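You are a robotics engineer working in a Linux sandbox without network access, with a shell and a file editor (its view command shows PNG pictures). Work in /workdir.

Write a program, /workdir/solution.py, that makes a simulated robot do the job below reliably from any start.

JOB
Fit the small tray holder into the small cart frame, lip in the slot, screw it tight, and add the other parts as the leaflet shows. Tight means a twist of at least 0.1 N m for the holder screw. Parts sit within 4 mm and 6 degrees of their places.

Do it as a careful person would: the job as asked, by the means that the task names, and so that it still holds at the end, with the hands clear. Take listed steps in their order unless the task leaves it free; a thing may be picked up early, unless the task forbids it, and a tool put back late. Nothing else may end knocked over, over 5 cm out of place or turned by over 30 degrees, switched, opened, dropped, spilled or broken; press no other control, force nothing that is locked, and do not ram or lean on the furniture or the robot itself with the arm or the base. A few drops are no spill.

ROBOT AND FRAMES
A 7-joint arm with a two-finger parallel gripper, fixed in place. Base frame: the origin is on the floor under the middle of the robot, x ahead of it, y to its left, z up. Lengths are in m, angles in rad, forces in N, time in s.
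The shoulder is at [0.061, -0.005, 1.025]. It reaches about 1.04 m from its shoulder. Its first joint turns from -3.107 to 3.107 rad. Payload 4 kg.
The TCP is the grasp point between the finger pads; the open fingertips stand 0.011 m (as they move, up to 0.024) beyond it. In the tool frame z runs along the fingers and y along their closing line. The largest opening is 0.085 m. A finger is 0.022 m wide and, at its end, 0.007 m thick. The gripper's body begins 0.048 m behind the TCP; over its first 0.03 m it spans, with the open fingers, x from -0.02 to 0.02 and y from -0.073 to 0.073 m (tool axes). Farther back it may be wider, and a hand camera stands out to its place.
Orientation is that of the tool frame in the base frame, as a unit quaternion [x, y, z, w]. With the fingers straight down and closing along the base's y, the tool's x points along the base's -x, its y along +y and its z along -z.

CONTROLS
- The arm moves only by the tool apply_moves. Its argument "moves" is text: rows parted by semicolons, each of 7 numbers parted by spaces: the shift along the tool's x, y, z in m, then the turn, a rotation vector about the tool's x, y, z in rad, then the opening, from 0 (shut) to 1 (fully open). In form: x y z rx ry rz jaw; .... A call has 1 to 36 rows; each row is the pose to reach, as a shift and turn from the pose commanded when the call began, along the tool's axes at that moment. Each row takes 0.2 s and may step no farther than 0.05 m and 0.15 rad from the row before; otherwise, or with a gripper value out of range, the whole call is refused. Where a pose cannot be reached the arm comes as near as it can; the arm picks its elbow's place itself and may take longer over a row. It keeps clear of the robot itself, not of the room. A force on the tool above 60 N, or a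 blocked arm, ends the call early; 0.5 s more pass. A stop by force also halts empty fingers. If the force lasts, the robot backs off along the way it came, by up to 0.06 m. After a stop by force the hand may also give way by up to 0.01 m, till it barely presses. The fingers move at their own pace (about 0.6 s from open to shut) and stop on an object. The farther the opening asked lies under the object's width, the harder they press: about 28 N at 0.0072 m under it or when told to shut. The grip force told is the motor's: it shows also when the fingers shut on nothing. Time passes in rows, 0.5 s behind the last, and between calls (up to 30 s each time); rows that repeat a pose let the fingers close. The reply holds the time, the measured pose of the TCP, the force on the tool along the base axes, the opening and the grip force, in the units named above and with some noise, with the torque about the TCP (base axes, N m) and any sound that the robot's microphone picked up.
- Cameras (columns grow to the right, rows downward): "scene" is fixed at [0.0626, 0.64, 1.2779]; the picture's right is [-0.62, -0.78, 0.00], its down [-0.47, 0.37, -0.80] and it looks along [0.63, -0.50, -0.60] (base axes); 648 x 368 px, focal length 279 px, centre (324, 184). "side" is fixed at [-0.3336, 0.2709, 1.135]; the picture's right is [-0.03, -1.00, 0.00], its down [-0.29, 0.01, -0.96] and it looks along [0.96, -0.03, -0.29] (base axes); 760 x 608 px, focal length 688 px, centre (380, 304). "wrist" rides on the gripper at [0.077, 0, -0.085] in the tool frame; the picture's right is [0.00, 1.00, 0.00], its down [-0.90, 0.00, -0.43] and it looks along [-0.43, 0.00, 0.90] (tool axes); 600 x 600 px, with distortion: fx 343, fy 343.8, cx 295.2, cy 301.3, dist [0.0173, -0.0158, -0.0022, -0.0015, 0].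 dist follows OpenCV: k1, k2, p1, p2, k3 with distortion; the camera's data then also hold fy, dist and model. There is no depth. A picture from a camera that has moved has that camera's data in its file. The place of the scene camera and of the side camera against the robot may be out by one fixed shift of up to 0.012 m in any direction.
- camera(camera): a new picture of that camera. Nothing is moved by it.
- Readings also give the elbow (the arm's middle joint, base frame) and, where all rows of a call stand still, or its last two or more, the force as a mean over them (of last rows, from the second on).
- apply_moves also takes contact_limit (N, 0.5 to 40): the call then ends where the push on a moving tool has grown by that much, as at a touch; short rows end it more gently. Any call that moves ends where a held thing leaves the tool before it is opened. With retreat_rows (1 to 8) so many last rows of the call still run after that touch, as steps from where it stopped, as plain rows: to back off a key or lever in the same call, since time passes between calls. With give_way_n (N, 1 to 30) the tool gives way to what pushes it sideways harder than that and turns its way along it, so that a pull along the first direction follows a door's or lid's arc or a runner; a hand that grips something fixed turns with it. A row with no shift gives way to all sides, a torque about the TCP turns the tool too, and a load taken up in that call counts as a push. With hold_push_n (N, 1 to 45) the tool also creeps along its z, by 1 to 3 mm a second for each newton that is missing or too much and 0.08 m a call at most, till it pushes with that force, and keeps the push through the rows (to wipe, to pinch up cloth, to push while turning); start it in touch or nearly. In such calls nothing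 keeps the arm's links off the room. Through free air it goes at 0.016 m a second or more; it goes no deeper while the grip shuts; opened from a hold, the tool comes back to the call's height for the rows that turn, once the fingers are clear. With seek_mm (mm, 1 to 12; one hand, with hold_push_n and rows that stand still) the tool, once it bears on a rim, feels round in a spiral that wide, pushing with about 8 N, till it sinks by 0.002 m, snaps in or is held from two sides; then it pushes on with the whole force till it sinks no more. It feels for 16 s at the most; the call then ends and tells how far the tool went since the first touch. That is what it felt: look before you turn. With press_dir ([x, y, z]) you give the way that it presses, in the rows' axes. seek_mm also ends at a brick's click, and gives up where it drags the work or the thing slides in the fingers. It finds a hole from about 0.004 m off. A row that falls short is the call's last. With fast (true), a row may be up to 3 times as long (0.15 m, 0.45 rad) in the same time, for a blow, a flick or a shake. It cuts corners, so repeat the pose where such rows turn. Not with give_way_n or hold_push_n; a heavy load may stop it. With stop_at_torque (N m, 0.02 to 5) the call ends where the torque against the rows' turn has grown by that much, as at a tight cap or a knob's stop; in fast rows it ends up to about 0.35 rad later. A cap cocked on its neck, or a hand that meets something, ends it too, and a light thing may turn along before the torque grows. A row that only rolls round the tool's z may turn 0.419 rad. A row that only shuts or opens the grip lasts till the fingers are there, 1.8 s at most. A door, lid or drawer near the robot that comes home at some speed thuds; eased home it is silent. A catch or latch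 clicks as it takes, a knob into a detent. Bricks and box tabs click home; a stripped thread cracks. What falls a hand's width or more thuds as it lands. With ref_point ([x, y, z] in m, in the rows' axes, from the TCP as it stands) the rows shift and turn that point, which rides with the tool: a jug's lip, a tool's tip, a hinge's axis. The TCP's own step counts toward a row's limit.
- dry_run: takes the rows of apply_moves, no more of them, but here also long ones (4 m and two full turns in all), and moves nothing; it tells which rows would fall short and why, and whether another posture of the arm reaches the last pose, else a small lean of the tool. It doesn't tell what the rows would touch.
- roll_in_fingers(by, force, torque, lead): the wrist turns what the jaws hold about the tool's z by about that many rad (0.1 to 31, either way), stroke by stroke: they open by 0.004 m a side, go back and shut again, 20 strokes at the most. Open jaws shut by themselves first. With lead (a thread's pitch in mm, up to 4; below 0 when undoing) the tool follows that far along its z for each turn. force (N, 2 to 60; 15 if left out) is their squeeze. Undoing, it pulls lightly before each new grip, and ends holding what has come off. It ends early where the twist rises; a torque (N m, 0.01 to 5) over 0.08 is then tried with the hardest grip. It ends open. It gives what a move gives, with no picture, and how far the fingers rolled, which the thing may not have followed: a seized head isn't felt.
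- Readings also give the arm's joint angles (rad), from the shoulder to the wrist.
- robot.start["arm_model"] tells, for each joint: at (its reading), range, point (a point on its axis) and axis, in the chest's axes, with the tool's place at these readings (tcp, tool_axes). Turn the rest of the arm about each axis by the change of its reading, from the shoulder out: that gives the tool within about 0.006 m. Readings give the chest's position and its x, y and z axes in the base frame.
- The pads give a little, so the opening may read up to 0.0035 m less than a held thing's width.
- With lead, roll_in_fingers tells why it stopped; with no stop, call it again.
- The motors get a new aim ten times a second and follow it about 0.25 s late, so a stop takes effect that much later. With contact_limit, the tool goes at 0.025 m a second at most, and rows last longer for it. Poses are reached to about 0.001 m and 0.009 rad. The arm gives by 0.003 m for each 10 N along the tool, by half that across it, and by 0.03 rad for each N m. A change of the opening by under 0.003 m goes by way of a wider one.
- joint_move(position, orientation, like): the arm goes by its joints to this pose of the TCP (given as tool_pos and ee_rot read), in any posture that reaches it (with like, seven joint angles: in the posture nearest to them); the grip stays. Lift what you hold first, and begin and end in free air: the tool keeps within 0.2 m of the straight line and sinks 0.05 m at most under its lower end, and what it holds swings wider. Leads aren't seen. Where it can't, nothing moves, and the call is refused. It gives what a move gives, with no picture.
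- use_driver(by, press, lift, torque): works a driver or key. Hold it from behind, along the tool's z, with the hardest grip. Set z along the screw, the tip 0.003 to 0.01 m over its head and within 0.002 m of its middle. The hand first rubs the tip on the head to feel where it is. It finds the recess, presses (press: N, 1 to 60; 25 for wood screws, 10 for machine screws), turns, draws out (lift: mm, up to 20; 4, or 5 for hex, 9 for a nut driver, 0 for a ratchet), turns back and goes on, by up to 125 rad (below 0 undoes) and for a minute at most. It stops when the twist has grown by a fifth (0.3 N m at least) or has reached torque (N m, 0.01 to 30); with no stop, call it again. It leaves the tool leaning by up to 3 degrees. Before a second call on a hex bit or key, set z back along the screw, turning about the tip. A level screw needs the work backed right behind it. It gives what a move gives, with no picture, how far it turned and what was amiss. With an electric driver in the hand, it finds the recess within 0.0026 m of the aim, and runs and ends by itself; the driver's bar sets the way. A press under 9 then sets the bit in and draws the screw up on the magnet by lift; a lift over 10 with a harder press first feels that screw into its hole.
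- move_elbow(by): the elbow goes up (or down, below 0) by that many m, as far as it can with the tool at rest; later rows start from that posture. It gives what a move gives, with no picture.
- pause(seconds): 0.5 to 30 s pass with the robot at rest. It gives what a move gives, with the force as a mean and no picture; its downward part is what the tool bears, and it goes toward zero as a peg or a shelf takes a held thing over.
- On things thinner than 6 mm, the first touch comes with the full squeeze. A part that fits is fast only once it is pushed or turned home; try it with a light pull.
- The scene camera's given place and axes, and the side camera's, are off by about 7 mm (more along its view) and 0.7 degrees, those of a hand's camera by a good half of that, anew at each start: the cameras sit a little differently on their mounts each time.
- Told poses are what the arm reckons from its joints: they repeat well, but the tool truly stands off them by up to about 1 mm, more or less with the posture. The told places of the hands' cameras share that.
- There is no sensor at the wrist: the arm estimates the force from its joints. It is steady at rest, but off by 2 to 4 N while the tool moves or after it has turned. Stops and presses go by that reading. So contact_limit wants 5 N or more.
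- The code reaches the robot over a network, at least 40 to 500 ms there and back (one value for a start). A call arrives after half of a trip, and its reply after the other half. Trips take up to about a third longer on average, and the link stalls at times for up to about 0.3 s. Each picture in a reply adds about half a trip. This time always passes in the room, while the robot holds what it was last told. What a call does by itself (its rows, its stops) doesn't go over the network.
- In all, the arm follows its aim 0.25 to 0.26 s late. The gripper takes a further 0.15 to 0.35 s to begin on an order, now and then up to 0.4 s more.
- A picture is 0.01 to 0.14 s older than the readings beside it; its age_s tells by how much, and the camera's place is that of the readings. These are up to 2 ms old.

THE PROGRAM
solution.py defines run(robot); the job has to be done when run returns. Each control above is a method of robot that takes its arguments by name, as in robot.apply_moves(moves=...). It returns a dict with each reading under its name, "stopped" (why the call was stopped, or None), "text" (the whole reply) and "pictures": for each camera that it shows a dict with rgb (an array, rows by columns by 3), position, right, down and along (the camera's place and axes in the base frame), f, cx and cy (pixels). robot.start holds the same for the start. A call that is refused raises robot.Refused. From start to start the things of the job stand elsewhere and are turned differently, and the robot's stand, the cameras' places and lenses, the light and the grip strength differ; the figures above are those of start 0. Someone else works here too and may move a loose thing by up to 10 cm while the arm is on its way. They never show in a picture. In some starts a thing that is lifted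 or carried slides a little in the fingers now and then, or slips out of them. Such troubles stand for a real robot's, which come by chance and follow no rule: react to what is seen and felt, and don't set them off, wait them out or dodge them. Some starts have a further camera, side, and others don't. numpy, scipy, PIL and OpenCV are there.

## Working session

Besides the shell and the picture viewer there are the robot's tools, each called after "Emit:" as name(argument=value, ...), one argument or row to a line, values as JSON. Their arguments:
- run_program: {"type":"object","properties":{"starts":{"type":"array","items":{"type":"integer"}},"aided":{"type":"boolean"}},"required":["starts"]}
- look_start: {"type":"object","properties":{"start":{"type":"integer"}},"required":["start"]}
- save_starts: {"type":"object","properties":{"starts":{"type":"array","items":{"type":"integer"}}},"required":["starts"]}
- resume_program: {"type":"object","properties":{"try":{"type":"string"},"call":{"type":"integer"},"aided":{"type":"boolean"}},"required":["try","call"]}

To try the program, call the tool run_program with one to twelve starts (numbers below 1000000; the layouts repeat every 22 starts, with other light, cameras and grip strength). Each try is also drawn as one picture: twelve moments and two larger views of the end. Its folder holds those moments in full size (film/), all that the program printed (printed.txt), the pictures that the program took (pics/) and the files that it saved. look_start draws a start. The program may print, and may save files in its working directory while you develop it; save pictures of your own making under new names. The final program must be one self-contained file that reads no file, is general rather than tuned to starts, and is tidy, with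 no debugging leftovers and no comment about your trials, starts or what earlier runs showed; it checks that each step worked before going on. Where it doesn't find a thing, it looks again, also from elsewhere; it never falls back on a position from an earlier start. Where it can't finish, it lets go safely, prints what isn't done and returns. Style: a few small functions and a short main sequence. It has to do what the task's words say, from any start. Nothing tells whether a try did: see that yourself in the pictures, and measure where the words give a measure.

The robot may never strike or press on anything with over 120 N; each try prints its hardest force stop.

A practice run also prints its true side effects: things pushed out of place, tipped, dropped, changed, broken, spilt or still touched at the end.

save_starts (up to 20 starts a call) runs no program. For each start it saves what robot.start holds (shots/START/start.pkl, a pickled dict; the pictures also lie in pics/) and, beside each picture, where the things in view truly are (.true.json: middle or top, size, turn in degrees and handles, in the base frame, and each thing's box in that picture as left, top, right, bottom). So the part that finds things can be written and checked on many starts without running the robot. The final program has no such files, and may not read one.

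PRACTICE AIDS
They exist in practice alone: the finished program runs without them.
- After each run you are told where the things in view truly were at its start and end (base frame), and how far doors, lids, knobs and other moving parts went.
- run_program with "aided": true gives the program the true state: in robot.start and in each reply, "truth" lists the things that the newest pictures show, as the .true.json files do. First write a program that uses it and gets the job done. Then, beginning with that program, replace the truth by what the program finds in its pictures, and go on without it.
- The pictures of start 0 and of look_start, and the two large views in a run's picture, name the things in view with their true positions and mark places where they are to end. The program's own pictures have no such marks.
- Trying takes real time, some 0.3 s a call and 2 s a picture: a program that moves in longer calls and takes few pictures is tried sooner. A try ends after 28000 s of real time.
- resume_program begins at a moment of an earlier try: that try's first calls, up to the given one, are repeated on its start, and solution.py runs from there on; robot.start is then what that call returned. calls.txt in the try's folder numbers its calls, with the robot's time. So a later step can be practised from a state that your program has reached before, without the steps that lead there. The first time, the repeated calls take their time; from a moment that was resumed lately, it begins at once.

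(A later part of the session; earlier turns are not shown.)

View /tmp/m.png

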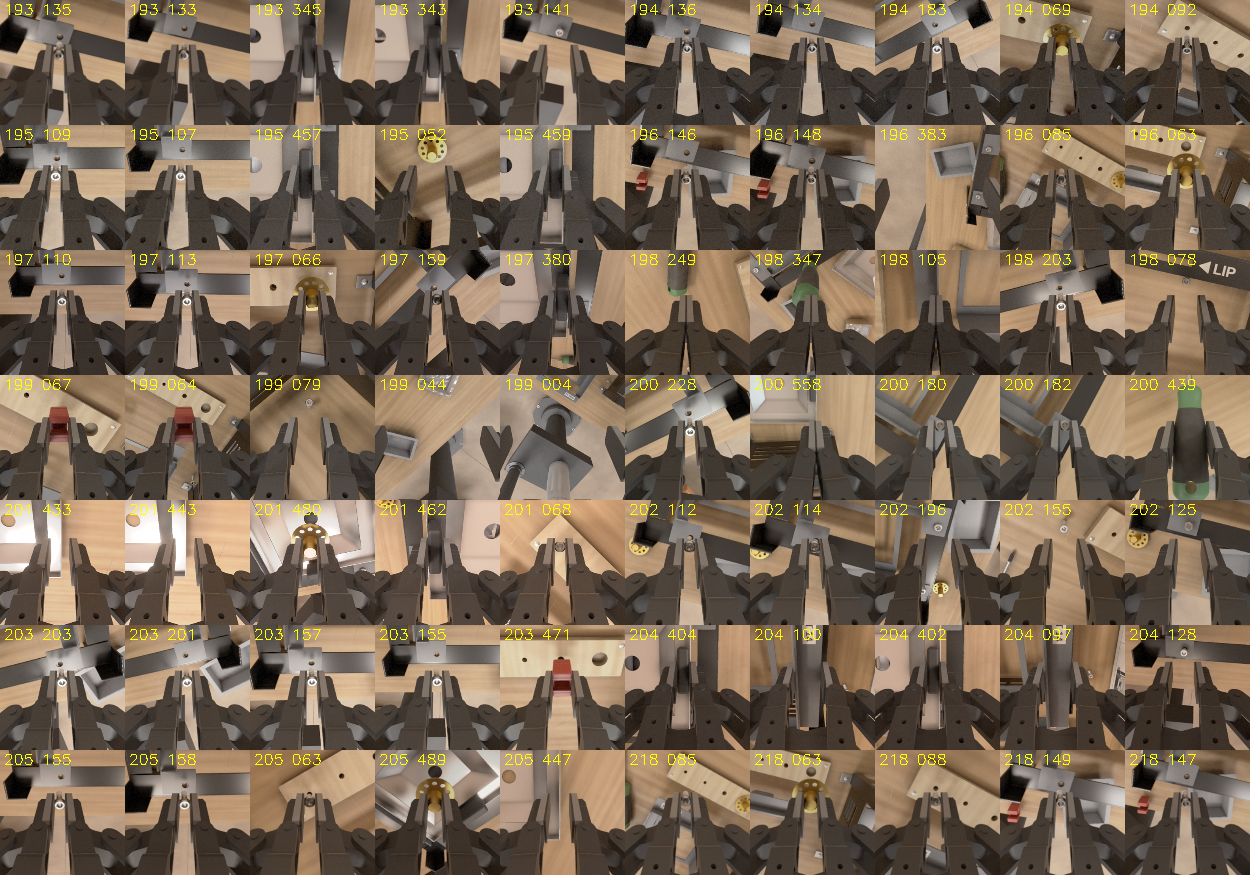

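```bash
cd /workdir && cmp solution.py final_v4.py && echo same && python3 -m py_compile solution.py && echo ok
```

```text
same
ok
```

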